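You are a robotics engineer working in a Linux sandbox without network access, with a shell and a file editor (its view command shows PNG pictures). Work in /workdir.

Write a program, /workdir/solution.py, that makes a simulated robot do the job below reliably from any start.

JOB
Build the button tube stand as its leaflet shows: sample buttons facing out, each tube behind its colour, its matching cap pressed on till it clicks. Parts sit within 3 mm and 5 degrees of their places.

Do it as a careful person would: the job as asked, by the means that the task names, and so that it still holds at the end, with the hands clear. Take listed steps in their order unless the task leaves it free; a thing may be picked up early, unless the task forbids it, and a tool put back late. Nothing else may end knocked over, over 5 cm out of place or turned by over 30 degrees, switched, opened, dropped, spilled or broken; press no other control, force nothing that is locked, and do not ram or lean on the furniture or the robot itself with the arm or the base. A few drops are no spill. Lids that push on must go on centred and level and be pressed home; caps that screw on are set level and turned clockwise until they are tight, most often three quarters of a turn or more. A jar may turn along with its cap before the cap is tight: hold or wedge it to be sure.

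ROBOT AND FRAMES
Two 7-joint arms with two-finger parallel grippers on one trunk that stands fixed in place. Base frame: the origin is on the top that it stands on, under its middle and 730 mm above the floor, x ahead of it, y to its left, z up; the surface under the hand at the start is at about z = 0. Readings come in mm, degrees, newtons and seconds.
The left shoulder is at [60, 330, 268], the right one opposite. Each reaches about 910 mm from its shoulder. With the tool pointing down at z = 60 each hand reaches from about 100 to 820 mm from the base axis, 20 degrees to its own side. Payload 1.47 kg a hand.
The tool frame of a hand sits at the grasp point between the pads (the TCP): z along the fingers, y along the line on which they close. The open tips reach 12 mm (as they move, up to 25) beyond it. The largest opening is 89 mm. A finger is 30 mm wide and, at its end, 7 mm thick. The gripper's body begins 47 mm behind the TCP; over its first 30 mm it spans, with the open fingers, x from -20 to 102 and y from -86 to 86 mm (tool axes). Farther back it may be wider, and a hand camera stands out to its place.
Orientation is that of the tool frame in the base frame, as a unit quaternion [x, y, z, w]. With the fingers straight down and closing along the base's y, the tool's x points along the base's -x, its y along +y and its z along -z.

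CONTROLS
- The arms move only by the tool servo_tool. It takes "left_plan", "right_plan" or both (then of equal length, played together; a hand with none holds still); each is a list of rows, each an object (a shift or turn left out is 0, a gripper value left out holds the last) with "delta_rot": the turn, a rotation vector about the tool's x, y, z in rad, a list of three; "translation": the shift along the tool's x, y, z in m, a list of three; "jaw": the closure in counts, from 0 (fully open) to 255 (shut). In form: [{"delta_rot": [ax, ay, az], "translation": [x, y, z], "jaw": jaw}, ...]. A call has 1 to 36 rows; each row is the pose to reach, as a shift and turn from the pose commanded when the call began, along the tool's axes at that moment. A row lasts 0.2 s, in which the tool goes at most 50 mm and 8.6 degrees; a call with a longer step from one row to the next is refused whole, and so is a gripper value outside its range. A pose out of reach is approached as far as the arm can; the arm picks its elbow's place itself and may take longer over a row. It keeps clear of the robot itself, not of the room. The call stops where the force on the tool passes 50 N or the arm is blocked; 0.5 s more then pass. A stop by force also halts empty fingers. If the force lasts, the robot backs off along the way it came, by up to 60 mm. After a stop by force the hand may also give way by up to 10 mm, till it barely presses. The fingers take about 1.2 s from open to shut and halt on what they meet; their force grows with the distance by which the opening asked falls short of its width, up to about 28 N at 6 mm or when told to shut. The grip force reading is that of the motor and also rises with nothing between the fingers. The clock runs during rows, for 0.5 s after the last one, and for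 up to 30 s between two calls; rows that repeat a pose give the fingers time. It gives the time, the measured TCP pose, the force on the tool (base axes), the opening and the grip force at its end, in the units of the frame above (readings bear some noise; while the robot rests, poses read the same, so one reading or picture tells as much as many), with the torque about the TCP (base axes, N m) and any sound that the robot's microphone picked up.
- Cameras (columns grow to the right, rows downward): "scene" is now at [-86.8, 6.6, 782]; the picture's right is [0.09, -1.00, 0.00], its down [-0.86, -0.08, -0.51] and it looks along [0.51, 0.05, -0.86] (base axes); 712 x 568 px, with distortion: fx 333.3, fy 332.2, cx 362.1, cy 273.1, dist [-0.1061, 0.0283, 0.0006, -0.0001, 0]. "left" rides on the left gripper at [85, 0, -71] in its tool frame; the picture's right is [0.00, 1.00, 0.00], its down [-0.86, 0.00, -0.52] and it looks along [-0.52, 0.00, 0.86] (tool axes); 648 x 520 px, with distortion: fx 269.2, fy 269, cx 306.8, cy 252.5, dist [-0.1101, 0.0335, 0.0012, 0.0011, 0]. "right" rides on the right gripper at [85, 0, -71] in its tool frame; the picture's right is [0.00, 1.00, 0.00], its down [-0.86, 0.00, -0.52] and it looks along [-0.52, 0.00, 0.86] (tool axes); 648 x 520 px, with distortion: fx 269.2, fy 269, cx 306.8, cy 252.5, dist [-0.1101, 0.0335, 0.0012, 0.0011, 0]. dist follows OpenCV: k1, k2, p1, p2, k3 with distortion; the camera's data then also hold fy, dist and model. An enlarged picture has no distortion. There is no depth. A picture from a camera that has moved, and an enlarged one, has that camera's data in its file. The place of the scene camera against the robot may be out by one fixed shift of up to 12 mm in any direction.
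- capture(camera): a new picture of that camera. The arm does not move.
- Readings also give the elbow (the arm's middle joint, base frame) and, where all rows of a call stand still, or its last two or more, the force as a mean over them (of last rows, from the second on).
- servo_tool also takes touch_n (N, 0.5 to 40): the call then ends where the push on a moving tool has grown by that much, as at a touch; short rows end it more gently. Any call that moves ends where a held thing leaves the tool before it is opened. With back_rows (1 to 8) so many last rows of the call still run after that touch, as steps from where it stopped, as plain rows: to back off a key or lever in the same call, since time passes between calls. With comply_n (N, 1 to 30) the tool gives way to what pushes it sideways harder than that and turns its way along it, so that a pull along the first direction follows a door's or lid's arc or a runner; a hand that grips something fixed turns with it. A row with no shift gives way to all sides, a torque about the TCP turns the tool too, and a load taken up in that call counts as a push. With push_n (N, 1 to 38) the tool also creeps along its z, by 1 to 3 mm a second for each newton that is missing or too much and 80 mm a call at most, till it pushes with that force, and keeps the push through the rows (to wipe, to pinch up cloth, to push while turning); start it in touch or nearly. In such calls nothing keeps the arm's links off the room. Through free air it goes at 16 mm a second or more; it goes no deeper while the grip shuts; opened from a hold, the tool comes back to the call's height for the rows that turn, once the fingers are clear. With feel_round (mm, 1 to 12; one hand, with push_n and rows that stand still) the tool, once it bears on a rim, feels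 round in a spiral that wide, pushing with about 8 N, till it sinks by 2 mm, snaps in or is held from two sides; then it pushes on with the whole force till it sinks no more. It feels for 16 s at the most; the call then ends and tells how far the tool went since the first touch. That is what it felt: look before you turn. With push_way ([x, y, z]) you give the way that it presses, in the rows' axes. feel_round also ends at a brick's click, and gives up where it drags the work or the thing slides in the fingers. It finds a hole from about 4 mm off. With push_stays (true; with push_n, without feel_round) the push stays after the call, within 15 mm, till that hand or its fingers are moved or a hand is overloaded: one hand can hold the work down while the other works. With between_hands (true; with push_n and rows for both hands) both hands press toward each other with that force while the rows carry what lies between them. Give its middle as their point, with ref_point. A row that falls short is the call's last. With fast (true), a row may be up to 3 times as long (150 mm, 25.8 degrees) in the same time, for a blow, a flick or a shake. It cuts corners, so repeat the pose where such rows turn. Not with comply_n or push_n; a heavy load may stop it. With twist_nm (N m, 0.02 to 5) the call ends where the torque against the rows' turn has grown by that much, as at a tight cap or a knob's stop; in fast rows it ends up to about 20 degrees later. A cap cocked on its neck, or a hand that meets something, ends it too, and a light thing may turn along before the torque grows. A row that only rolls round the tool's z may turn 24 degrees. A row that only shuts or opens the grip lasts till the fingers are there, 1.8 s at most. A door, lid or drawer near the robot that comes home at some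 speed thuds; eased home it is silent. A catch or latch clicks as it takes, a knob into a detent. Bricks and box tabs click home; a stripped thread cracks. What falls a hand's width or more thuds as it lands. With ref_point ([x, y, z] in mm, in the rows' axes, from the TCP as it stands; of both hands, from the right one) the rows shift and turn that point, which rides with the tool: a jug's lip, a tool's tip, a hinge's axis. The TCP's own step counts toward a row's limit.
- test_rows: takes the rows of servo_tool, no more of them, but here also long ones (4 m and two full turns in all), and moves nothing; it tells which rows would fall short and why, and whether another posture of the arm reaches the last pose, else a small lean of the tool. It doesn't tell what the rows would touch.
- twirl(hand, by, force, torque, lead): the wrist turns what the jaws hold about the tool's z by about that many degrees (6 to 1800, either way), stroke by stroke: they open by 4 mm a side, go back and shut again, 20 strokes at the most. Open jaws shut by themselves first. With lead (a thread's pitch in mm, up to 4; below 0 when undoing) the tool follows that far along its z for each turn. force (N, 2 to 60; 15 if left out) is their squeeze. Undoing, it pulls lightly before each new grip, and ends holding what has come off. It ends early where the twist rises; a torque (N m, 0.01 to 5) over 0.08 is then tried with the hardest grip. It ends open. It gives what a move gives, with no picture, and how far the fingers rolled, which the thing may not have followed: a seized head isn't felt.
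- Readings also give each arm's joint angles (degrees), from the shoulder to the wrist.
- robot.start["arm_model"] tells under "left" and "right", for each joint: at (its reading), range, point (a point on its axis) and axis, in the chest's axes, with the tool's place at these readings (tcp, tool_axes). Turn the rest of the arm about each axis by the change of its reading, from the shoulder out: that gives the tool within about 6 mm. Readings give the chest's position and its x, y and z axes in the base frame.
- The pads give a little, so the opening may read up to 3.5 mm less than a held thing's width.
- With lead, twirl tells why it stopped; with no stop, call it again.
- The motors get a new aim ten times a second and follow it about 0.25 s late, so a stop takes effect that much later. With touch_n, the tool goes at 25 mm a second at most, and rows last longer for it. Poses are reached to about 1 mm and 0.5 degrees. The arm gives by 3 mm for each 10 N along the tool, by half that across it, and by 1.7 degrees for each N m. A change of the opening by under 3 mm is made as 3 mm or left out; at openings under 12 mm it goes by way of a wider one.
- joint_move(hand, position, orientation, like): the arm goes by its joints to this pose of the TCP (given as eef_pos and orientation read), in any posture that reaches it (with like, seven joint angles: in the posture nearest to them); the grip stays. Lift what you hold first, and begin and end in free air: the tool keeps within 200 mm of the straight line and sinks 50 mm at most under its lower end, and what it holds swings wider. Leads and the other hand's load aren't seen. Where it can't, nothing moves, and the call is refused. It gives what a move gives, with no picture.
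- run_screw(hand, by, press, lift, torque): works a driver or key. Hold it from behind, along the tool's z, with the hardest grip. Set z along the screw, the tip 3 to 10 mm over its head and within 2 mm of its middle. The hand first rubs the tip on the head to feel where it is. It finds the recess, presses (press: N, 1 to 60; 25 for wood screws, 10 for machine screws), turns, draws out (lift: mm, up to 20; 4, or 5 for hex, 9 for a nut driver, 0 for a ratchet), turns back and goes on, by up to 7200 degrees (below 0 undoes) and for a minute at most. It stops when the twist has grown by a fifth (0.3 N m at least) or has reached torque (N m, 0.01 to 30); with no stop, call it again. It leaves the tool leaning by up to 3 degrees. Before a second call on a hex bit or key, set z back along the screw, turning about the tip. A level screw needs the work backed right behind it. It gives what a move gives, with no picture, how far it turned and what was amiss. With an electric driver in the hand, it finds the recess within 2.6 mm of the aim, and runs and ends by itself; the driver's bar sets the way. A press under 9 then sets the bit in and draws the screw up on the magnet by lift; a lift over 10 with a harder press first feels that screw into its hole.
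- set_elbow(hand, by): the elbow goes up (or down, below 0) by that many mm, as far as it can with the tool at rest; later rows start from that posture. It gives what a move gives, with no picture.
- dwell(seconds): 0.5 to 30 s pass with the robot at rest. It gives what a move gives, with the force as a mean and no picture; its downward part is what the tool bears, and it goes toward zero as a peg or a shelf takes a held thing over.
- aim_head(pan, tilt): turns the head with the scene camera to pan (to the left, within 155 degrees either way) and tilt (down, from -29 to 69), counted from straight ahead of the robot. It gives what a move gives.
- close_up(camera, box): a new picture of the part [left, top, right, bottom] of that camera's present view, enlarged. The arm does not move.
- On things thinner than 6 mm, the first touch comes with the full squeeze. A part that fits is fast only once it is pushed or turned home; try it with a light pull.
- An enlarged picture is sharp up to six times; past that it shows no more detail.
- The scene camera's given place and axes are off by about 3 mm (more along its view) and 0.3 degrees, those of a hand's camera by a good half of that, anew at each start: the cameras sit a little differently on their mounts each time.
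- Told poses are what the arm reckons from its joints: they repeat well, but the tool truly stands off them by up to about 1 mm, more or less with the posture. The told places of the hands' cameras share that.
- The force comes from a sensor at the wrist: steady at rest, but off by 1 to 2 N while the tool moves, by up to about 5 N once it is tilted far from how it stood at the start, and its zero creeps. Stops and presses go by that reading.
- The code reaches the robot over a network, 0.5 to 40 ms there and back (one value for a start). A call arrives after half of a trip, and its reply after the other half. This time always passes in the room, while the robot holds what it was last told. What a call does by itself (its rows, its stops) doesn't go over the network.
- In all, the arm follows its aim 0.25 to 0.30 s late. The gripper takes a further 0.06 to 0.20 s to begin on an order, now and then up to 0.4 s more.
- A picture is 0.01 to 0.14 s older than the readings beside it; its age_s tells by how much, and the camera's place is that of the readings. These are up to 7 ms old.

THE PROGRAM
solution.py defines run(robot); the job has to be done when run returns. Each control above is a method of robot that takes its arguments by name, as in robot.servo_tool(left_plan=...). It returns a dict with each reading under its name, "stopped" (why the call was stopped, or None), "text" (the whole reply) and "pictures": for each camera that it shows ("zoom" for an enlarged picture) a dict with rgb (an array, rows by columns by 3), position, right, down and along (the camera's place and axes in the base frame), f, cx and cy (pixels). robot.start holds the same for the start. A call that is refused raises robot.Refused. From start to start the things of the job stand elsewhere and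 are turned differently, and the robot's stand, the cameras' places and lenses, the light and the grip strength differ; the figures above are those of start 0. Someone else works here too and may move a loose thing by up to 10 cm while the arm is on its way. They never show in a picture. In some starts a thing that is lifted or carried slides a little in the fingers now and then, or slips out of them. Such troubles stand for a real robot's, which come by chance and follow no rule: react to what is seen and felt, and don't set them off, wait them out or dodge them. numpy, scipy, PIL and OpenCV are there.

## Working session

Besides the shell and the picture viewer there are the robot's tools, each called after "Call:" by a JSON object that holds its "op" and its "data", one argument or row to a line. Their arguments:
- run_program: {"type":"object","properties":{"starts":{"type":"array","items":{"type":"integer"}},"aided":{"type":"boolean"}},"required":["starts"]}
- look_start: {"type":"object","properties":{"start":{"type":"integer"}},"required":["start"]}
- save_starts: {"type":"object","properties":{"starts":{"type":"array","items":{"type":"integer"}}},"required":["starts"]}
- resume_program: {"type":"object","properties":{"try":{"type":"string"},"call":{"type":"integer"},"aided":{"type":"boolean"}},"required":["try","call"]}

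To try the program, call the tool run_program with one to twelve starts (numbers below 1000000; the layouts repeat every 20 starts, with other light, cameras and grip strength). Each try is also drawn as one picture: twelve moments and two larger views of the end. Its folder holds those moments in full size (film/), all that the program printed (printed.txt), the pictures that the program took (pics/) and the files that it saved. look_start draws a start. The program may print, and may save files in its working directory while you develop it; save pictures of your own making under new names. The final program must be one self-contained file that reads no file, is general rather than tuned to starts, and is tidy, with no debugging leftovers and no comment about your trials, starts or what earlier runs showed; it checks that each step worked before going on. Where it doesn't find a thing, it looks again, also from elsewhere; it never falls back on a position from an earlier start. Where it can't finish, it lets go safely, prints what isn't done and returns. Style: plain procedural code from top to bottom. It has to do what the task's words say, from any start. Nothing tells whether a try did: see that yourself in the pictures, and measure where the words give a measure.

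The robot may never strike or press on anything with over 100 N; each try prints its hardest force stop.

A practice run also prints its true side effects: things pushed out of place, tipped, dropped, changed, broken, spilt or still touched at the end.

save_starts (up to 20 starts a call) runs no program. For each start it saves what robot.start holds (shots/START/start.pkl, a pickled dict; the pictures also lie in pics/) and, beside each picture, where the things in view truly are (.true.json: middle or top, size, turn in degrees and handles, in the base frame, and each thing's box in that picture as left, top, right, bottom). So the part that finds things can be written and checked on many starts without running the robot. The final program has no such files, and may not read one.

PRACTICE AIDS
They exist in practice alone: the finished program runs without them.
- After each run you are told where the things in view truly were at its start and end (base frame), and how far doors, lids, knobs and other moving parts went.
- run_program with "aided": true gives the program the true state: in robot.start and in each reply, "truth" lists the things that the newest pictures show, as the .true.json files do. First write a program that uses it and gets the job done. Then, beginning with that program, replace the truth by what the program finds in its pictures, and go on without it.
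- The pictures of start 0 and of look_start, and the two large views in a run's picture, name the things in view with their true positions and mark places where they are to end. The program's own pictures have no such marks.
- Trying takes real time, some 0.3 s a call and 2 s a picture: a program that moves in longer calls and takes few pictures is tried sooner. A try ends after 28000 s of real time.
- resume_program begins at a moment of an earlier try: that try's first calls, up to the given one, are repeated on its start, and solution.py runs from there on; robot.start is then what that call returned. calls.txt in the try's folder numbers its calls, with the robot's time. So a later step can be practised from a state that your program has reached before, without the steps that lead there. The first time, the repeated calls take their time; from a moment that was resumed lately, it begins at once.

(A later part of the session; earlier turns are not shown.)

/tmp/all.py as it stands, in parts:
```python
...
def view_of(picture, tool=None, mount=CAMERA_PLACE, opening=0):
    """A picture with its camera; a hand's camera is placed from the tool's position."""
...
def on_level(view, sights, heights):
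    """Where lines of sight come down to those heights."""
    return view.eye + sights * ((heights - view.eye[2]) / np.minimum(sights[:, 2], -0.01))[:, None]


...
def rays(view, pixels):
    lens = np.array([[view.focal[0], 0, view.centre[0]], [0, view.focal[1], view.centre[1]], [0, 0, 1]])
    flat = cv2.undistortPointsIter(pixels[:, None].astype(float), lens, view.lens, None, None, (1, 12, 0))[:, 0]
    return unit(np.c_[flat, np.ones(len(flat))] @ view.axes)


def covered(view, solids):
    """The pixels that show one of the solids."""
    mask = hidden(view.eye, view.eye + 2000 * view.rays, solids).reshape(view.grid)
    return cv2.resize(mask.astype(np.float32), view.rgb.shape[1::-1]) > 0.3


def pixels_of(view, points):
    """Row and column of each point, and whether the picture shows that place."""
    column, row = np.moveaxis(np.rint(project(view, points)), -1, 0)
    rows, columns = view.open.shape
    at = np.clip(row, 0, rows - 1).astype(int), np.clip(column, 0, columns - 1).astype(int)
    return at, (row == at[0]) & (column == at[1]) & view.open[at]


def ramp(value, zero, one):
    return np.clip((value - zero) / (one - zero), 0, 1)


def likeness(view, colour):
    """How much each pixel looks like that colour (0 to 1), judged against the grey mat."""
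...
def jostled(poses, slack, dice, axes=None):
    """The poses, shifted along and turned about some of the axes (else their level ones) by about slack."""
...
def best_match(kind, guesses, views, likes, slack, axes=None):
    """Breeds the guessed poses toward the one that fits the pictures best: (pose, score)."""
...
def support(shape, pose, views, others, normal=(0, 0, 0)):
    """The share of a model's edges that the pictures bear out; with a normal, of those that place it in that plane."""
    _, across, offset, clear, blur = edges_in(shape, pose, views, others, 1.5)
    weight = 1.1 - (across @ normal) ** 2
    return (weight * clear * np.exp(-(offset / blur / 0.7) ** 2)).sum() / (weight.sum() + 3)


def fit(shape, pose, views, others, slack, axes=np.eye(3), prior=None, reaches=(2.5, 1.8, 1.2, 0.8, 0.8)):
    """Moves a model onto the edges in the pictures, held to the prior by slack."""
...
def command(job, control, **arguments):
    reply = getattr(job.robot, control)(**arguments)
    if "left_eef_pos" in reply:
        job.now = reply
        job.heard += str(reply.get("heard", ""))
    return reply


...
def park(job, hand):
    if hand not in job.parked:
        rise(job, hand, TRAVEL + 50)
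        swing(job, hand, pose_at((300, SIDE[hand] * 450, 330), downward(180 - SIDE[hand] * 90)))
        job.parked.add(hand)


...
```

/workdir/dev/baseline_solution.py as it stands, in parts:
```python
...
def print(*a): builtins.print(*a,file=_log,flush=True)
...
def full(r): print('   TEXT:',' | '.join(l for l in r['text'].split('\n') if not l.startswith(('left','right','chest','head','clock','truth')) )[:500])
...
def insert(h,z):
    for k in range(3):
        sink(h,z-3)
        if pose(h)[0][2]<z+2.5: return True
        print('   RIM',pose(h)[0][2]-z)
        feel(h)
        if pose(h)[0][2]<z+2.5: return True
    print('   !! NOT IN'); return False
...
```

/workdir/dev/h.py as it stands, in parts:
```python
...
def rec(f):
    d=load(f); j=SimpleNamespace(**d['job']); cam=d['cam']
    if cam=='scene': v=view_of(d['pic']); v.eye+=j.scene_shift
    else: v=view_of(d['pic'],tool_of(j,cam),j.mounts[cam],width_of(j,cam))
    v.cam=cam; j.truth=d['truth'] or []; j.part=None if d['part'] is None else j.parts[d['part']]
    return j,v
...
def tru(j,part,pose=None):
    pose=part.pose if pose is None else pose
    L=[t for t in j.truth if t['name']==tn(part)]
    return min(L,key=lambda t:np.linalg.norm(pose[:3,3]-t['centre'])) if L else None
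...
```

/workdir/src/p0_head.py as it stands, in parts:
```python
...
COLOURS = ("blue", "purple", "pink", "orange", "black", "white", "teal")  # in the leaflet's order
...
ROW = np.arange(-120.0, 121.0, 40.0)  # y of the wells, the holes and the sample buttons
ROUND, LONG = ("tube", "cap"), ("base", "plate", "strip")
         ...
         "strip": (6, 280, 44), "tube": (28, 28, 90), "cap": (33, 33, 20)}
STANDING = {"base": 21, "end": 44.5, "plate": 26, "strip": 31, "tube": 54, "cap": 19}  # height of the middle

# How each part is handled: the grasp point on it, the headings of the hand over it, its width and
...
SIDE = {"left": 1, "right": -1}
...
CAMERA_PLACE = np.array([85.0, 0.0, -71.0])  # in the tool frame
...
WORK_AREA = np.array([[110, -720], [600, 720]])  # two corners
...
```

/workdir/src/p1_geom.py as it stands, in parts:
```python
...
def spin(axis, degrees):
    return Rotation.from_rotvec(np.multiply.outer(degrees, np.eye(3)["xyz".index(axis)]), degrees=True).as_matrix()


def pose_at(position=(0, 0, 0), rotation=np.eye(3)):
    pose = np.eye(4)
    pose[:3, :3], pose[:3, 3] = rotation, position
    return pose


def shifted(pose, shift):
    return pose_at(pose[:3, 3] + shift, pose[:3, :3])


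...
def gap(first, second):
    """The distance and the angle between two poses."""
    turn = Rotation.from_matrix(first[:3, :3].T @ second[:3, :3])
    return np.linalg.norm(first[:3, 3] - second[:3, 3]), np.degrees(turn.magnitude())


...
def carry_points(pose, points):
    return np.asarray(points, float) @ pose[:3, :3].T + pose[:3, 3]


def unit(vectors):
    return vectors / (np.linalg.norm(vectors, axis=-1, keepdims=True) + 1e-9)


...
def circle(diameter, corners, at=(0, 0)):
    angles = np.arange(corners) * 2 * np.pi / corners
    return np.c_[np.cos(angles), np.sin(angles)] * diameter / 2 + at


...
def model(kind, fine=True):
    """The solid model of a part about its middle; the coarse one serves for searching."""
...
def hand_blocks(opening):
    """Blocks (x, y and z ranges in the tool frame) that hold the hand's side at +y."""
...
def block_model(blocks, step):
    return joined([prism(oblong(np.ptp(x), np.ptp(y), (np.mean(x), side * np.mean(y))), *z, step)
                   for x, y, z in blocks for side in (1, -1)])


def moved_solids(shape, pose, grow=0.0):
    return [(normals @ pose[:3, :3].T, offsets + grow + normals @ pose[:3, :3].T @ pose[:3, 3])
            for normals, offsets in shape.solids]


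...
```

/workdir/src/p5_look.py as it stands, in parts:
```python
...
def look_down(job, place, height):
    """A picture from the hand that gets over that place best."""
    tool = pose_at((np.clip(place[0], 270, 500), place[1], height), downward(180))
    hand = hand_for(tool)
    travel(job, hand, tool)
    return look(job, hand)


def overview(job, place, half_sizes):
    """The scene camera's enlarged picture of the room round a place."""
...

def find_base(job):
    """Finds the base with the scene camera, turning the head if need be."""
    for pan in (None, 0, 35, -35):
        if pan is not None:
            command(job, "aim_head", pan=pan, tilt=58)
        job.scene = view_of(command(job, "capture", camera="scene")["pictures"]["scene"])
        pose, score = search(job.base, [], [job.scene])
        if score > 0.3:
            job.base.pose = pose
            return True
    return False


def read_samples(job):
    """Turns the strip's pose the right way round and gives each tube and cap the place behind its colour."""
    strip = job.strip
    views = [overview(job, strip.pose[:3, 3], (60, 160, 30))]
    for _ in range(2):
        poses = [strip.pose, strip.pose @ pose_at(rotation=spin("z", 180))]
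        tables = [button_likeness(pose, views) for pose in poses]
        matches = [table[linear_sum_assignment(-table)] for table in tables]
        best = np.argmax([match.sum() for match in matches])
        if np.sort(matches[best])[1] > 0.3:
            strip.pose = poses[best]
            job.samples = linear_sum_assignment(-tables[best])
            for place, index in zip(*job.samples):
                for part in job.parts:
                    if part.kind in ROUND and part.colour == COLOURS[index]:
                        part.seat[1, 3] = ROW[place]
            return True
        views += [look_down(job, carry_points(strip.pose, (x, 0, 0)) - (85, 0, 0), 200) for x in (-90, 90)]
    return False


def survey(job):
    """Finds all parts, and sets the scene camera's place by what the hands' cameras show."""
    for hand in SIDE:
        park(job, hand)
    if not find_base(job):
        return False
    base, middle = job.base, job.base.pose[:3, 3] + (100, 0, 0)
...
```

```bash
cd /workdir && cat > src/p3_find.py <<'E'

# ---------------------------------------------------------------- finding parts in pictures

def solids_of(parts, but=None, grow=0.0):
    return [solid for part in parts if part is not but and part.pose is not None
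            for solid in moved_solids(model(part.kind, False), part.pose, grow)]


def evidence(part, parts, view):
    """The part's colour in a picture, less what other parts explain; doubtful off the mat."""
    alike = [other for other in parts if other.colour == part.colour]
    large = [other for other in parts if other.kind in LONG]
    return (likeness(view, part.colour) * view.open * ~covered(view, solids_of(alike, part, 3))
            * (1 - 0.4 * covered(view, solids_of(large, part, 1))) * (0.4 + 0.6 * ramp(view.on_mat, 0.05, 0.2)))


def guesses_in(view, like, rotation, heights, dice):
    """Poses on the patches of colour in a picture, turned along the patches' borders."""
    patches = cv2.morphologyEx((like > 0.3).astype(np.uint8), cv2.MORPH_OPEN, np.ones((2, 2)))
    if not patches.any():
        return np.zeros((0, 4, 4))
    places = on_level(view, rays(view, dice.choice(np.argwhere(patches)[:, ::-1], len(heights))), heights)
    borders = np.vstack(cv2.findContours(patches, cv2.RETR_LIST, cv2.CHAIN_APPROX_NONE)[0])[:, 0]
    first = dice.integers(len(borders), size=len(heights))
    second = (first + dice.integers(10, 80, len(heights))) % len(borders)
    chords = on_level(view, rays(view, borders[second]), heights) - on_level(view, rays(view, borders[first]), heights)
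    poses = np.tile(np.eye(4), (len(heights), 1, 1))
    poses[:, :3, :3] = spin("z", np.degrees(np.arctan2(chords[:, 0], -chords[:, 1]))) @ rotation
    poses[:, :3, 3] = places
    return poses[((places[:, :2] > WORK_AREA[0]) & (places[:, :2] < WORK_AREA[1])).all(1)]


def flat_slack(part, pose, shift, turn):
    """Slack for a part that only slides and turns on what it rests on."""
    return np.array([shift, shift, 0, 0, 0, 0 if part.kind in ROUND and abs(pose[2, 2]) > 0.95 else turn])


def best_fit(part, parts, views, starts, slack):
    """Fits the part from each of these poses: the one that the pictures bear out best, and its support."""
    shape, others = model(part.kind), solids_of(parts, part)
    poses = [fit(shape, start, views, others, slack) for start in starts]
    return max(((pose, support(shape, pose, views, others)) for pose in poses), key=lambda entry: entry[1])


def search(part, parts, views, fallen=False):
    """The pose that fits the pictures best, and its merit; a fallen part may also lean or lie on other things."""
    dice = np.random.default_rng(0)
    likes = [evidence(part, parts, view) for view in views]
    count = 3000 if fallen or part.colour in ("brown", "white", "black") else 600
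    found = [(None, 0)]
    for (axis, angle, height), raised in product(STANCES[part.kind][:None if fallen else 1], {False, fallen}):
        heights = height + raised * 80 * dice.random(count) ** 2
        guesses = np.concatenate([guesses_in(*both, spin(axis, angle), heights, dice) for both in zip(views, likes)])
        if not len(guesses):
            continue
        tilts = np.array([0, 0, 0, 4, 20, 0] if part.kind in LONG else [0, 0, 0, 20, 20, 0]) * raised
        slack = np.add([4, 35, 4 * raised, 0, 0, 1.5] if part.kind in LONG else [4, 4, 4 * raised, 0, 0, 15], tilts / 2)
        pose, score = best_match(part.kind, jostled(guesses, tilts, dice), views, likes, slack)
        slack = np.full(6, 3.0) if raised else flat_slack(part, pose, 3, 2)
        starts = [right_way_round(part, pose, views)] if part.kind == "strip" else [pose]
        pose, share = best_fit(part, parts, views, starts, slack)
        found.append((pose, np.sqrt(score * share) * (0.95 if raised else 1)))
    return max(found, key=lambda entry: entry[1])


def track(part, parts, views, shift=2.0):
    """The pose of a part near where it is thought to be, or None if it is not seen there."""
    likes = [likeness(view, part.colour) for view in views]
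    turn = 0.4 if part.kind in LONG else 3
    match, score = best_match(part.kind, part.pose[None], views, likes, flat_slack(part, part.pose, shift, turn))
    starts = [match, part.pose]
    if part.kind not in LONG:
        starts += [shifted(part.pose, (x, y, 0)) for x, y in circle(5, 4)]
    pose, share = best_fit(part, parts, views, starts, flat_slack(part, match, 3, 2))
    return pose if score > 0.08 and share > SEEN[part.kind] else None


def samples_on(pose, views):
    """The colour of each sample button of a strip at that pose, and how well each matches."""
    spots = carry_points(pose, [[(-6, at + y, 5 + z) for y, z in circle(12, 8)] for at in ROW])
    table = np.zeros((len(ROW), len(COLOURS)))
    weight = 0.1
    for view in views:
        at, seen = pixels_of(view, spots)
        facing = ramp(unit(pose[:3, 3] - view.eye) @ pose[:3, 0], 0, 0.4)
        table += facing * np.transpose([(likeness(view, colour)[at] * seen).mean(1) for colour in COLOURS])
        weight += facing * seen.mean()
    places, colours = linear_sum_assignment(-table)
    return [COLOURS[index] for index in colours], table[places, colours] / max(weight, 1)


def right_way_round(strip, pose, views):
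    """Turns and slides a pose of the strip so that it has the sample buttons where they are seen.

    A strip that shows no buttons lies on them, and a fall doesn't swap its ends.
    """
    def merit(candidate):
        as_before = strip.pose is not None and candidate[:3, 1] @ strip.pose[:3, 1] > 0
        return (samples_on(candidate, views)[1].sum() + 2 * (candidate[2, 0] > 0.5) + as_before
                + 3 * min(candidate[2, 2], 0) - gap(candidate, pose)[0] / 100)

    turns = [np.eye(3)] + [spin(axis, 180) for axis in "xyz"]
    return max((pose @ pose_at((0, along, 0), turn) for turn in turns for along in range(-20, 21, 2)), key=merit)


def camera_mount(picture, tool, opening):
    """The place of a hand's camera in the tool frame, from the finger tips in its picture."""
    view = view_of(picture, tool, CAMERA_PLACE, opening)
    view.hand = []
    tips = block_model(hand_blocks(opening)[:1], 1.5)
    point, _, first, second, _ = np.moveaxis(tips.edges, 1, 0)
    facing = [(normal * (CAMERA_PLACE - point)).sum(1) > 0 for normal in (first, second)]
    tips.edges = tips.edges[(facing[0] != facing[1]) & (point[:, 2] > -4)]
    axes = view.tool[:3, :3]
    seen = fit(tips, view.tool, [view], [], [3, 3, 3, 0, 0, 0], axes, reaches=(5, 4, 3, 2, 1.2, 0.8))
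    return CAMERA_PLACE - (seen - view.tool)[:3, 3] @ axes + (0.7, 0, -1.3)  # the tips' edges are rounded off

E
python - <<'E'
s=open('/workdir/src/p0_head.py').read()
s=s.replace('''STANDING = {"base": 21, "end": 44.5, "plate": 26, "strip": 31, "tube": 54, "cap": 19}  # height of the middle
''','''
# How a part may rest, first as it is laid out: the axis and the angle of its turn, the height of its middle.
STANCES = {"base": [("x", 0, 21)], "end": [("x", 0, 44.5), ("x", 90, 15), ("y", 90, 35)],
           "plate": [("x", 0, 26), ("x", 0, 14), ("y", 90, 35)], "strip": [("x", 0, 31), ("y", 90, 13)],
           "tube": [("x", 0, 54), ("x", 90, 23)], "cap": [("x", 0, 19), ("x", 180, 20), ("x", 90, 25.5)]}
FOUND = {"base": 0.4, "end": 0.4, "plate": 0.4, "strip": 0.35, "tube": 0.25, "cap": 0.35}  # least merit in a search
SEEN = {"base": 0.5, "end": 0.6, "plate": 0.5, "strip": 0.5, "tube": 0.42, "cap": 0.5}  # least support from close by
''')
open('/workdir/src/p0_head.py','w').write(s)
s=open('/workdir/src/p5_look.py').read()
a=s.index('def find_base')
s=s[:a]+'''def find_base(job):
    """Finds the base with the scene camera, turning the head if need be."""
    for pan in (None, 0, 35, -35):
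        if pan is not None:
            command(job, "aim_head", pan=pan, tilt=58)
        job.scene = view_of(command(job, "capture", camera="scene")["pictures"]["scene"])
        pose, merit = search(job.base, [], [job.scene])
        if merit > FOUND["base"]:
            job.base.pose = pose
            return True
    return False


def align_cameras(job, scene, views):
    """Measures the base with the hands' cameras and sets the scene camera's place by it."""
    in_scene = job.base.pose = search(job.base, [], [scene])[0]
    job.base.pose = track(job.base, [], views, 8)
    if job.base.pose is None:
        return False
    in_scene = pose_at(in_scene[:3, 3], job.base.pose[:3, :3])
    in_scene = fit(model("base"), in_scene, [scene], [], [10, 10, 10, 0, 0, 0])
    job.scene_shift = (job.base.pose - in_scene)[:3, 3]
    scene.eye += job.scene_shift
    return True


def read_samples(job):
    """Gives each tube and cap the place behind the sample button of its colour."""
    strip = job.strip
    views = [overview(job, strip.pose[:3, 3], (60, 160, 30))]
    for _ in range(2):
        colours, matches = samples_on(strip.pose, views)
        if np.sort(matches)[1] > 0.25:
            for part in job.parts:
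                if part.kind in ROUND:
                    part.seat[1, 3] = ROW[colours.index(part.colour)]
            return True
        views += [look_down(job, carry_points(strip.pose, (x, 0, 0)) - (85, 0, 0), 200) for x in (-90, 90)]
        strip.pose = right_way_round(strip, strip.pose, views)
    return False


def survey(job):
    """Finds all parts and works out their seats."""
    for hand in SIDE:
        park(job, hand)
    if not find_base(job):
        return False
    middle = job.base.pose[:3, 3] + (100, 0, 0)
    scene = overview(job, middle, (200, 470, 40))
    views = [look_down(job, middle + (0, y, 0), 300) for y in (250, -250)]
    if not align_cameras(job, scene, views):
        return False
    for part in sorted(job.parts[1:], key=lambda part: part.kind in ("end", "tube")):
        pose, merit = search(part, job.parts, [scene] + views)
        if merit > FOUND[part.kind]:
            part.pose = pose
        elif not relocate(job, part):
            return False
        part.home = part.pose
    first, second = job.ends
    if (first.pose - second.pose)[:3, 3] @ job.base.pose[:3, 1] < 0:
        first.seat, second.seat = second.seat, first.seat
    job.back = max(part.pose[0, 3] for part in job.parts) + 50
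    return read_samples(job)


def relocate(job, part):
    """Looks for a part from several places: round its last one, then all over the table."""
    middle = job.base.pose[:3, 3] + (100, 0, 0)
    rounds = [[middle + (x, y, 0) for y in (330, 110, -110, -330)] for x in (0, -70)]
    if part.pose is not None:
        rounds.insert(0, [part.pose[:3, 3] + (0, y, 0) for y in (100, -100)])
    for places in rounds:
        views = [look_down(job, place, 240) for place in places]
        for hand in SIDE:
            park(job, hand)
        views.append(overview(job, np.mean(places, 0) * (1, 1, 0), (160, 120 * len(places), 50)))
        pose, merit = search(part, job.parts, views, fallen=True)
        if merit > FOUND[part.kind]:
            part.pose = pose
            return True
    print("I can't find the", part.name)
    return False

'''
open('/workdir/src/p5_look.py','w').write(s)
E
cd dev && cat > t20.py <<'E'
from h import *
for d in sorted(glob.glob('/workdir/runs/01[45]_start*'))[int(sys.argv[1])::2]:
    F=sorted(glob.glob(d+'/00[234]*.pkl')); R=[rec(f) for f in F]; j=R[0][0]; V=[r[1] for r in R]
    j.truth=R[0][0].truth; t0=time.time()
    ok=align_cameras(j,V[0],V[1:]); out=[]
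    for p in sorted(j.parts[1:], key=lambda part: part.kind in ("end", "tube")):
        p.pose,m=search(p,j.parts,V); t=tru(j,p)
        c=carry_points(p.pose,(-2,0,0)) if p.kind=='strip' else p.pose[:3,3]
        e=np.linalg.norm((c-t['centre'])[:2]) if t else -1
        out.append(f"{p.colour[:3]}{p.kind[0]} {m:.2f}"+(f"({e:.1f})" if e>2.5 else '')+(f"{(c-t['centre'])[:2].round(1)}" if p.kind=='strip' else ''))
    vs=rec(glob.glob(d+'/*read_samples*')[0])[1]
    print(d[-7:],ok,round(time.time()-t0),*out,samples_on(j.strip.pose,[vs])[1],flush=True)
E
(python t20.py 0 & python t20.py 1; wait)
```

```text
start17 True 16 brop 0.75 whis 0.69[-1.3 -2. ] bluc 0.58 purc 0.60 pinc 0.51(2.6) orac 0.68 blac 0.55 whic 0.54 teac 0.69 broe 0.59 broe 0.59 blut 0.51 purt 0.46 pint 0.43 orat 0.38 blat 0.52(2.6) whit 0.46 teat 0.43 [0.85 0.52 0.91 0.91 0.91 0.91 0.91]
start16 True 17 brop 0.74 whis 0.62[0.4 2. ] bluc 0.62 purc 0.65 pinc 0.56 orac 0.70 blac 0.66 whic 0.51 teac 0.75 broe 0.63 broe 0.57 blut 0.50 purt 0.52(2.6) pint 0.45 orat 0.39 blat 0.53 whit 0.43 teat 0.45 [0.91 0.45 0.91 0.91 0.91 0.91 0.91]
start19 True 15 brop 0.74 whis 0.63[1.2 0.4] bluc 0.73 purc 0.66 pinc 0.64 orac 0.74 blac 0.67 whic 0.57 teac 0.73 broe 0.58 broe 0.58 blut 0.56 purt 0.58 pint 0.46 orat 0.41 blat 0.57 whit 0.47 teat 0.53 [0.91 0.29 0.91 0.91 0.91 0.91 0.91]
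start18 True 15 brop 0.67 whis 0.58[1.3 1.3] bluc 0.65 purc 0.65 pinc 0.64(2.6) orac 0.72 blac 0.71 whic 0.59 teac 0.66 broe 0.62 broe 0.58 blut 0.50 purt 0.57 pint 0.45 orat 0.40 blat 0.56 whit 0.50 teat 0.43 [0.91 0.58 0.91 0.91 0.91 0.91 0.91]
start20 True 16 brop 0.67 whis 0.65[0.2 2. ] bluc 0.60 purc 0.54 pinc 0.59 orac 0.65 blac 0.62 whic 0.56 teac 0.62 broe 0.48 broe 0.61 blut 0.52 purt 0.57 pint 0.44 orat 0.24(21.6) blat 0.54 whit 0.45 teat 0.41 [0.91 0.46 0.91 0.91 0.91 0.91 0.91]
start21 True 18 brop 0.78 whis 0.61[ 1.1 -0.1] bluc 0.69 purc 0.71 pinc 0.64 orac 0.74 blac 0.65 whic 0.55 teac 0.73 broe 0.66 broe 0.61 blut 0.51 purt 0.56 pint 0.48 orat 0.43 blat 0.58 whit 0.46 teat 0.48 [0.91 0.2  0.91 0.91 0.91 0.91 0.91]
start22 True 16 brop 0.68 whis 0.61(2.6)[ 0.4 -2.6] bluc 0.57 purc 0.57 pinc 0.58 orac 0.68 blac 0.63 whic 0.53 teac 0.63 broe 0.61 broe 0.49 blut 0.53 purt 0.50 pint 0.46 orat 0.35 blat 0.56(2.5) whit 0.44 teat 0.45 [0.91 0.46 0.91 0.91 0.91 0.91 0.91]
start23 True 16 brop 0.73 whis 0.58[1.2 0.5] bluc 0.58 purc 0.64 pinc 0.57 orac 0.67 blac 0.65 whic 0.50 teac 0.71 broe 0.62 broe 0.62 blut 0.53 purt 0.58 pint 0.46 orat 0.35 blat 0.55 whit 0.49 teat 0.49 [0.91 0.5  0.91 0.91 0.91 0.91 0.91]
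```

```bash
cd /workdir && ls -la . src dev && cat mk.sh && wc -l src/* && cat src/p0_head* src/p1_geom*
```

```text
.:
total 9236
drwxr-xr-x  9 agent agent    4096 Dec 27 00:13 .
drwxr-xr-x 22 root  root     4096 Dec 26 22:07 ..
drwxr-xr-x  2 agent agent    4096 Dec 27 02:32 __pycache__
-rw-r--r--  1 agent agent 3255859 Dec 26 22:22 all_scene.png
drwxr-xr-x  2 agent agent    4096 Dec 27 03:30 dev
-rwxr-xr-x  1 agent agent     212 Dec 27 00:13 mk.sh
drwxr-xr-x  2 agent agent    4096 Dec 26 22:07 pics
drwxr-xr-x 34 agent agent    4096 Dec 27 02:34 runs
drwxr-xr-x 42 agent agent    4096 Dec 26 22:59 shots
-rw-r--r--  1 agent agent   54637 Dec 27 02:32 solution.py
drwxr-xr-x  2 agent agent    4096 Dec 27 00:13 src
drwxr-xr-x  3 agent agent    4096 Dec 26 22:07 start0
-rw-r--r--  1 agent agent 1196086 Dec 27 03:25 v.png
-rw-r--r--  1 agent agent 2503531 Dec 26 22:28 v1.png
-rw-r--r--  1 agent agent 2393134 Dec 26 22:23 v2.png

dev:
total 188
drwxr-xr-x 2 agent agent  4096 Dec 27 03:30 .
drwxr-xr-x 9 agent agent  4096 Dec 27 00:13 ..
-rw-r--r-- 1 agent agent 10448 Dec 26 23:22 a1.py
-rw-r--r-- 1 agent agent  3533 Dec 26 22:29 ba1.py
-rw-r--r-- 1 agent agent 15334 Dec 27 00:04 baseline_solution.py
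-rw-r--r-- 1 agent agent   196 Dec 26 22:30 cal0.pkl
-rw-r--r-- 1 agent agent  1978 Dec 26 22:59 colstat.py
-rw-r--r-- 1 agent agent   686 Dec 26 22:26 e1.py
-rw-r--r-- 1 agent agent  1406 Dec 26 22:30 e2.py
-rw-r--r-- 1 agent agent  1113 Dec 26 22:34 e3.py
-rw-r--r-- 1 agent agent   909 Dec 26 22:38 e4.py
-rw-r--r-- 1 agent agent   743 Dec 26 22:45 e5.py
-rw-r--r-- 1 agent agent  1595 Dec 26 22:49 e6.py
-rw-r--r-- 1 agent agent  1099 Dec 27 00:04 e7.py
-rw-r--r-- 1 agent agent  3289 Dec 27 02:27 h.py
-rw-r--r-- 1 agent agent   695 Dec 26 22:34 kin.py
-rw-r--r-- 1 agent agent   512 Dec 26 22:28 mont.py
-rw-r--r-- 1 agent agent  1225 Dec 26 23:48 t1.py
-rw-r--r-- 1 agent agent   338 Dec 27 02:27 t10.py
-rw-r--r-- 1 agent agent   576 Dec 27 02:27 t11.py
-rw-r--r-- 1 agent agent   175 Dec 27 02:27 t12.py
-rw-r--r-- 1 agent agent   290 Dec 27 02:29 t13.py
-rw-r--r-- 1 agent agent  2106 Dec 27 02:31 t14.py
-rw-r--r-- 1 agent agent   648 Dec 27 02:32 t15.py
-rw-r--r-- 1 agent agent   289 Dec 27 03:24 t16.py
-rw-r--r-- 1 agent agent   361 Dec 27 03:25 t17.py
-rw-r--r-- 1 agent agent  1382 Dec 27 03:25 t18.py
-rw-r--r-- 1 agent agent   534 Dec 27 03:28 t19.py
-rw-r--r-- 1 agent agent   439 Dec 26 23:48 t2.py
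-rw-r--r-- 1 agent agent   838 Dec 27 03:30 t20.py
-rw-r--r-- 1 agent agent   977 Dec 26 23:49 t3.py
-rw-r--r-- 1 agent agent   298 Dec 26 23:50 t4.py
-rw-r--r-- 1 agent agent   553 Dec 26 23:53 t5.py
-rw-r--r-- 1 agent agent  1615 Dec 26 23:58 t6.py
-rw-r--r-- 1 agent agent   488 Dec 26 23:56 t7.py
-rw-r--r-- 1 agent agent  2293 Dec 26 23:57 t8.py
-rw-r--r-- 1 agent agent   498 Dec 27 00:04 t9.py
-rw-r--r-- 1 agent agent  1826 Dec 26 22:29 vis.py
-rw-r--r-- 1 agent agent  4391 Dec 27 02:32 wrap.py
-rw-r--r-- 1 agent agent  4886 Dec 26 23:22 xlib.py

src:
total 76
drwxr-xr-x 2 agent agent  4096 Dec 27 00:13 .
drwxr-xr-x 9 agent agent  4096 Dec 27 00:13 ..
-rw-r--r-- 1 agent agent  3205 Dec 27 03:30 p0_head.py
-rw-r--r-- 1 agent agent  7134 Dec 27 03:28 p1_geom.py
-rw-r--r-- 1 agent agent 11321 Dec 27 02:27 p2_view.py
-rw-r--r-- 1 agent agent  6615 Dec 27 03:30 p3_find.py
-rw-r--r-- 1 agent agent  5304 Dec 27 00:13 p4_move.py
-rw-r--r-- 1 agent agent  4486 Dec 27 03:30 p5_look.py
-rw-r--r-- 1 agent agent  3758 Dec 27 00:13 p6_pick.py
-rw-r--r-- 1 agent agent  8368 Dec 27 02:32 p7_place.py
-rw-r--r-- 1 agent agent  2745 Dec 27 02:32 p8_run.py
#!/bin/bash
cd /workdir
if [ "$1" = final ]; then cat src/p*.py > solution.py; else cat src/p*.py dev/wrap.py "$@" > solution.py; fi
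python -m pyflakes solution.py 2>/dev/null || python -m py_compile solution.py
   55 src/p0_head.py
  173 src/p1_geom.py
  204 src/p2_view.py
  117 src/p3_find.py
  128 src/p4_move.py
  111 src/p5_look.py
   82 src/p6_pick.py
  193 src/p7_place.py
   62 src/p8_run.py
 1125 total
"""Builds the button tube stand as its leaflet shows.

Every part is found by matching a solid model of it to the camera pictures, taken
with a grip that is clear of its neighbours, measured again in the hand beside its
place, set in by touch and checked. Lengths are in mm, angles in degrees; a pose is
a 4 x 4 matrix in the base frame.
"""
from functools import lru_cache
from itertools import product
from types import SimpleNamespace

import cv2
import numpy as np
from scipy.ndimage import gaussian_filter1d
from scipy.optimize import linear_sum_assignment
from scipy.spatial.transform import Rotation

# The kit. A part's x points to the back of the stand, its y to the left, its z up.
COLOURS = ("blue", "purple", "pink", "orange", "black", "white", "teal")  # in the leaflet's order
HUES = {"blue": 218, "purple": 266, "pink": 326, "orange": 32, "teal": 165, "white": 65, "brown": 20}
MAT = 9.0  # height of the mat
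ROW = np.arange(-120.0, 121.0, 40.0)  # y of the wells, the holes and the sample buttons
ROUND, LONG = ("tube", "cap"), ("base", "plate", "strip")
SIZES = {"base": (100, 344, 24), "end": (52, 12, 71), "plate": (52, 344, 10),
         "strip": (6, 280, 44), "tube": (28, 28, 90), "cap": (33, 33, 20)}

# How a part may rest, first as it is laid out: the axis and the angle of its turn, the height of its middle.
STANCES = {"base": [("x", 0, 21)], "end": [("x", 0, 44.5), ("x", 90, 15), ("y", 90, 35)],
           "plate": [("x", 0, 26), ("x", 0, 14), ("y", 90, 35)], "strip": [("x", 0, 31), ("y", 90, 13)],
           "tube": [("x", 0, 54), ("x", 90, 23)], "cap": [("x", 0, 19), ("x", 180, 20), ("x", 90, 25.5)]}
FOUND = {"base": 0.4, "end": 0.4, "plate": 0.4, "strip": 0.35, "tube": 0.25, "cap": 0.35}  # least merit in a search
SEEN = {"base": 0.5, "end": 0.6, "plate": 0.5, "strip": 0.5, "tube": 0.42, "cap": 0.5}  # least support from close by

# How each part is handled: the grasp point on it, the headings of the hand over it, its width and
# the opening round it, how deep it goes into its seat, and from where the hand looks at that seat.
HANDLING = {
    "end": SimpleNamespace(point=(0, 0, 31), headings=(0, 180), width=12, opening=40, depth=13, aside=(-42, 0)),
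    "plate": SimpleNamespace(point=(0, 0, 13), headings=(90, 270), width=52, opening=68, depth=19, aside=(70, 0)),
    "strip": SimpleNamespace(point=(-2.15, 0, 25), headings=(90, 270), width=10.3, opening=30, depth=14,
                             aside=(-22, 0)),
    "tube": SimpleNamespace(point=(0, 0, 46), headings=range(0, 360, 15), width=28, opening=42, depth=64,
                            aside=(0, 42)),
    "cap": SimpleNamespace(point=(0, 0, 16.5), headings=range(0, 360, 15), width=33, opening=44, depth=12,
                           aside=(0, 42)),
}

# The robot.
SIDE = {"left": 1, "right": -1}
OTHER = {"left": "right", "right": "left"}
CAMERA_PLACE = np.array([85.0, 0.0, -71.0])  # in the tool frame
CAMERA_AXES = np.array([[0, 1, 0], [-0.8559, 0, -0.5171], [-0.5171, 0, 0.8559]])
WORK_AREA = np.array([[110, -720], [600, 720]])  # two corners
TRAVEL = 155.0  # an empty hand this high passes over the whole kit
HOVER = 35.0  # the last look at a part is from this far behind its grip


# ---------------------------------------------------------------- geometry

def spin(axis, degrees):
    return Rotation.from_rotvec(np.multiply.outer(degrees, np.eye(3)["xyz".index(axis)]), degrees=True).as_matrix()


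def pose_at(position=(0, 0, 0), rotation=np.eye(3)):
    pose = np.eye(4)
    pose[:3, :3], pose[:3, 3] = rotation, position
    return pose


def shifted(pose, shift):
    return pose_at(pose[:3, 3] + shift, pose[:3, :3])


def at_height(pose, height):
    return shifted(pose, (0, 0, height - pose[2, 3]))


def gap(first, second):
    """The distance and the angle between two poses."""
    turn = Rotation.from_matrix(first[:3, :3].T @ second[:3, :3])
    return np.linalg.norm(first[:3, 3] - second[:3, 3]), np.degrees(turn.magnitude())


def level_axes(poses):
    """Upright axes whose y lies under the pose's y."""
    return spin("z", np.degrees(np.arctan2(-poses[..., 0, 1], poses[..., 1, 1])))


def carry_points(pose, points):
    return np.asarray(points, float) @ pose[:3, :3].T + pose[:3, 3]


def unit(vectors):
    return vectors / (np.linalg.norm(vectors, axis=-1, keepdims=True) + 1e-9)


def lean(pose, up=1):
    """The angle by which a pose's z is off the vertical (up=-1: off straight down)."""
    return np.degrees(np.arccos(np.clip(up * pose[2, 2], -1, 1)))


def oblong(x, y, at=(0, 0)):
    return np.array([[1, 1], [-1, 1], [-1, -1], [1, -1]]) * [x / 2, y / 2] + at


def circle(diameter, corners, at=(0, 0)):
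    angles = np.arange(corners) * 2 * np.pi / corners
    return np.c_[np.cos(angles), np.sin(angles)] * diameter / 2 + at


def spread_over(length, step):
    count = max(1, round(length / step))
    return (np.arange(count) + 0.5) * length / count


def prism(outline, low, high, step, frame=np.eye(4), hole=False):
    """A convex solid as its faces (normal, offset) and points on its edges.

    An edge point holds its place, its direction, the normals of its two faces and
    the way out of the solid. A hole has only its upper rim, with one face.
    """
    corners = np.c_[outline, np.zeros(len(outline))]
    runs = np.roll(corners, -1, 0) - corners
    up = np.array([0.0, 0.0, 1.0])
    sides = np.cross(unit(runs), up)
    edges = []
    for corner, run, side, before in zip(corners, runs, sides, np.roll(sides, 1, 0)):
        way = unit(run)
        for along in spread_over(np.linalg.norm(run), step):
            point = corner + along * way
            if hole:
                edges.append([point + high * up, way, up, 0 * up, -side])
            else:
                edges.append([point + high * up, way, up, side, side + up])
                edges.append([point + low * up, way, -up, side, side - up])
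        if not hole:
            edges += [[corner + (low + z) * up, up, before, side, before + side]
                      for z in spread_over(high - low, step)]
    edges = np.array(edges) @ frame[:3, :3].T
    edges[:, 0] += frame[:3, 3]
    normals = np.vstack([sides, up, -up]) @ frame[:3, :3].T
    offsets = np.r_[(sides * corners).sum(1), high, -low] + normals @ frame[:3, 3]
    return edges, None if hole else (normals, offsets)


def joined(pieces):
    return SimpleNamespace(edges=np.vstack([edges for edges, _ in pieces]),
                           solids=[solid for _, solid in pieces if solid])


@lru_cache(None)
def model(kind, fine=True):
    """The solid model of a part about its middle; the coarse one serves for searching."""
    x, y, z = SIZES[kind]
    step = (8 if kind in LONG else 2.5) * (1 if fine else 3)
    corners = 24 if fine else 8 if kind in LONG else 12
    beneath = pose_at(rotation=spin("y", 180))

    def solid(outline, low, high, frame=np.eye(4)):
        return prism(outline, low, high, step, frame)

    def rim(outline, height, frame=np.eye(4)):
        return prism(outline, 0, height, step, frame, hole=True)

    if kind == "base":
        holes = [circle(29.6, corners, (12, at)) for at in ROW] + [oblong(6.7, 280.9, (-34, 0))]
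        holes += [oblong(40.6, 12.6, (12, at)) for at in (-153, 153)]
        return joined([solid(oblong(x, y), -12, 12)] + [rim(hole, 12) for hole in holes])
    if kind == "plate":
        holes = [circle(29.6, corners, (0, at)) for at in ROW]
        holes += [oblong(24.6, 12.6, (0, at)) for at in (-153, 153)]
        rims = [rim(hole, 5, face) for hole in holes for face in (np.eye(4), beneath)]
        return joined([solid(oblong(x, y), -5, 5)] + rims)
    if kind == "end":
        return joined([solid(oblong(x, y), -23, 17), solid(oblong(40, y), -35.5, -23),
                       solid(oblong(24, y), 17, 33.5)])
    if kind == "strip":
        front = pose_at((0, 0, 5), spin("y", -90))
        buttons = [circle(20, corners, (0, at)) for at in ROW]
        return joined([solid(oblong(x, y), -22, 22)]
                      + [solid(button, 3, 7, front) if fine else rim(button, 5, front) for button in buttons])
    if kind == "tube":
        glass = solid(circle(28, corners), -44, 45)[0], None
        details = [glass, rim(circle(15.6, corners), 43.2), rim(circle(18.2, corners), 44.2)]
        return joined([solid(circle(22.6, corners), -41, 44)] + details * fine)
    details = [solid(circle(21.4, corners), 7, 11), rim(circle(31, corners), 7), rim(circle(29, corners), 9.4, beneath)]
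    return joined([solid(circle(33, corners), -9.4, 5.5)] + details * fine)


@lru_cache(None)
def outside(kind):
    """Points all over the outside of a part."""
    x, y, z = (np.linspace(-size / 2, size / 2, int(size / 12) + 2) for size in SIZES[kind])
    ground = circle(SIZES[kind][0], 16) if kind in ROUND else list(product(x, y))
    return np.array([(*place, height) for place in ground for height in z])


def hand_blocks(opening):
    """Blocks (x, y and z ranges in the tool frame) that hold the hand's side at +y."""
    pad, tip = opening / 2, np.interp(opening, [0, 26, 47, 68, 89], [24, 24, 22.8, 18.8, 11.7])
    return [((-15, 15), (pad, pad + 7), (tip - 18, tip)),
            ((-15, 15), (pad, pad + 12.5), (tip - 41, tip - 18)),
            ((-18, 18), (pad, pad + 17), (tip - 53, tip - 39)),
            ((-18, 18), (pad / 2, pad + 36), (-47, tip - 53)),
            ((-22, 22), (0, 86), (-77, -46)),
            ((0, 104), (0, 25), (-77, -46)),
            ((-45, 45), (0, 86), (-260, -77))]


def block_model(blocks, step):
    return joined([prism(oblong(np.ptp(x), np.ptp(y), (np.mean(x), side * np.mean(y))), *z, step)
                   for x, y, z in blocks for side in (1, -1)])


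def moved_solids(shape, pose, grow=0.0):
    return [(normals @ pose[:3, :3].T, offsets + grow + normals @ pose[:3, :3].T @ pose[:3, 3])
            for normals, offsets in shape.solids]


def hidden(eye, points, solids):
    """Which points lie in or behind one of the solids, as seen from the eye."""
    result = np.zeros(len(points), bool)
    for normals, offsets in solids:
        speed = (points - eye) @ normals.T
        when = (offsets - normals @ eye) / np.where(speed == 0, 1e-9, speed)
        enter = np.where(speed < 0, when, 0).max(1)
        result |= enter < np.where(speed < 0, 1, np.minimum(when, 1)).min(1)
    return result
```

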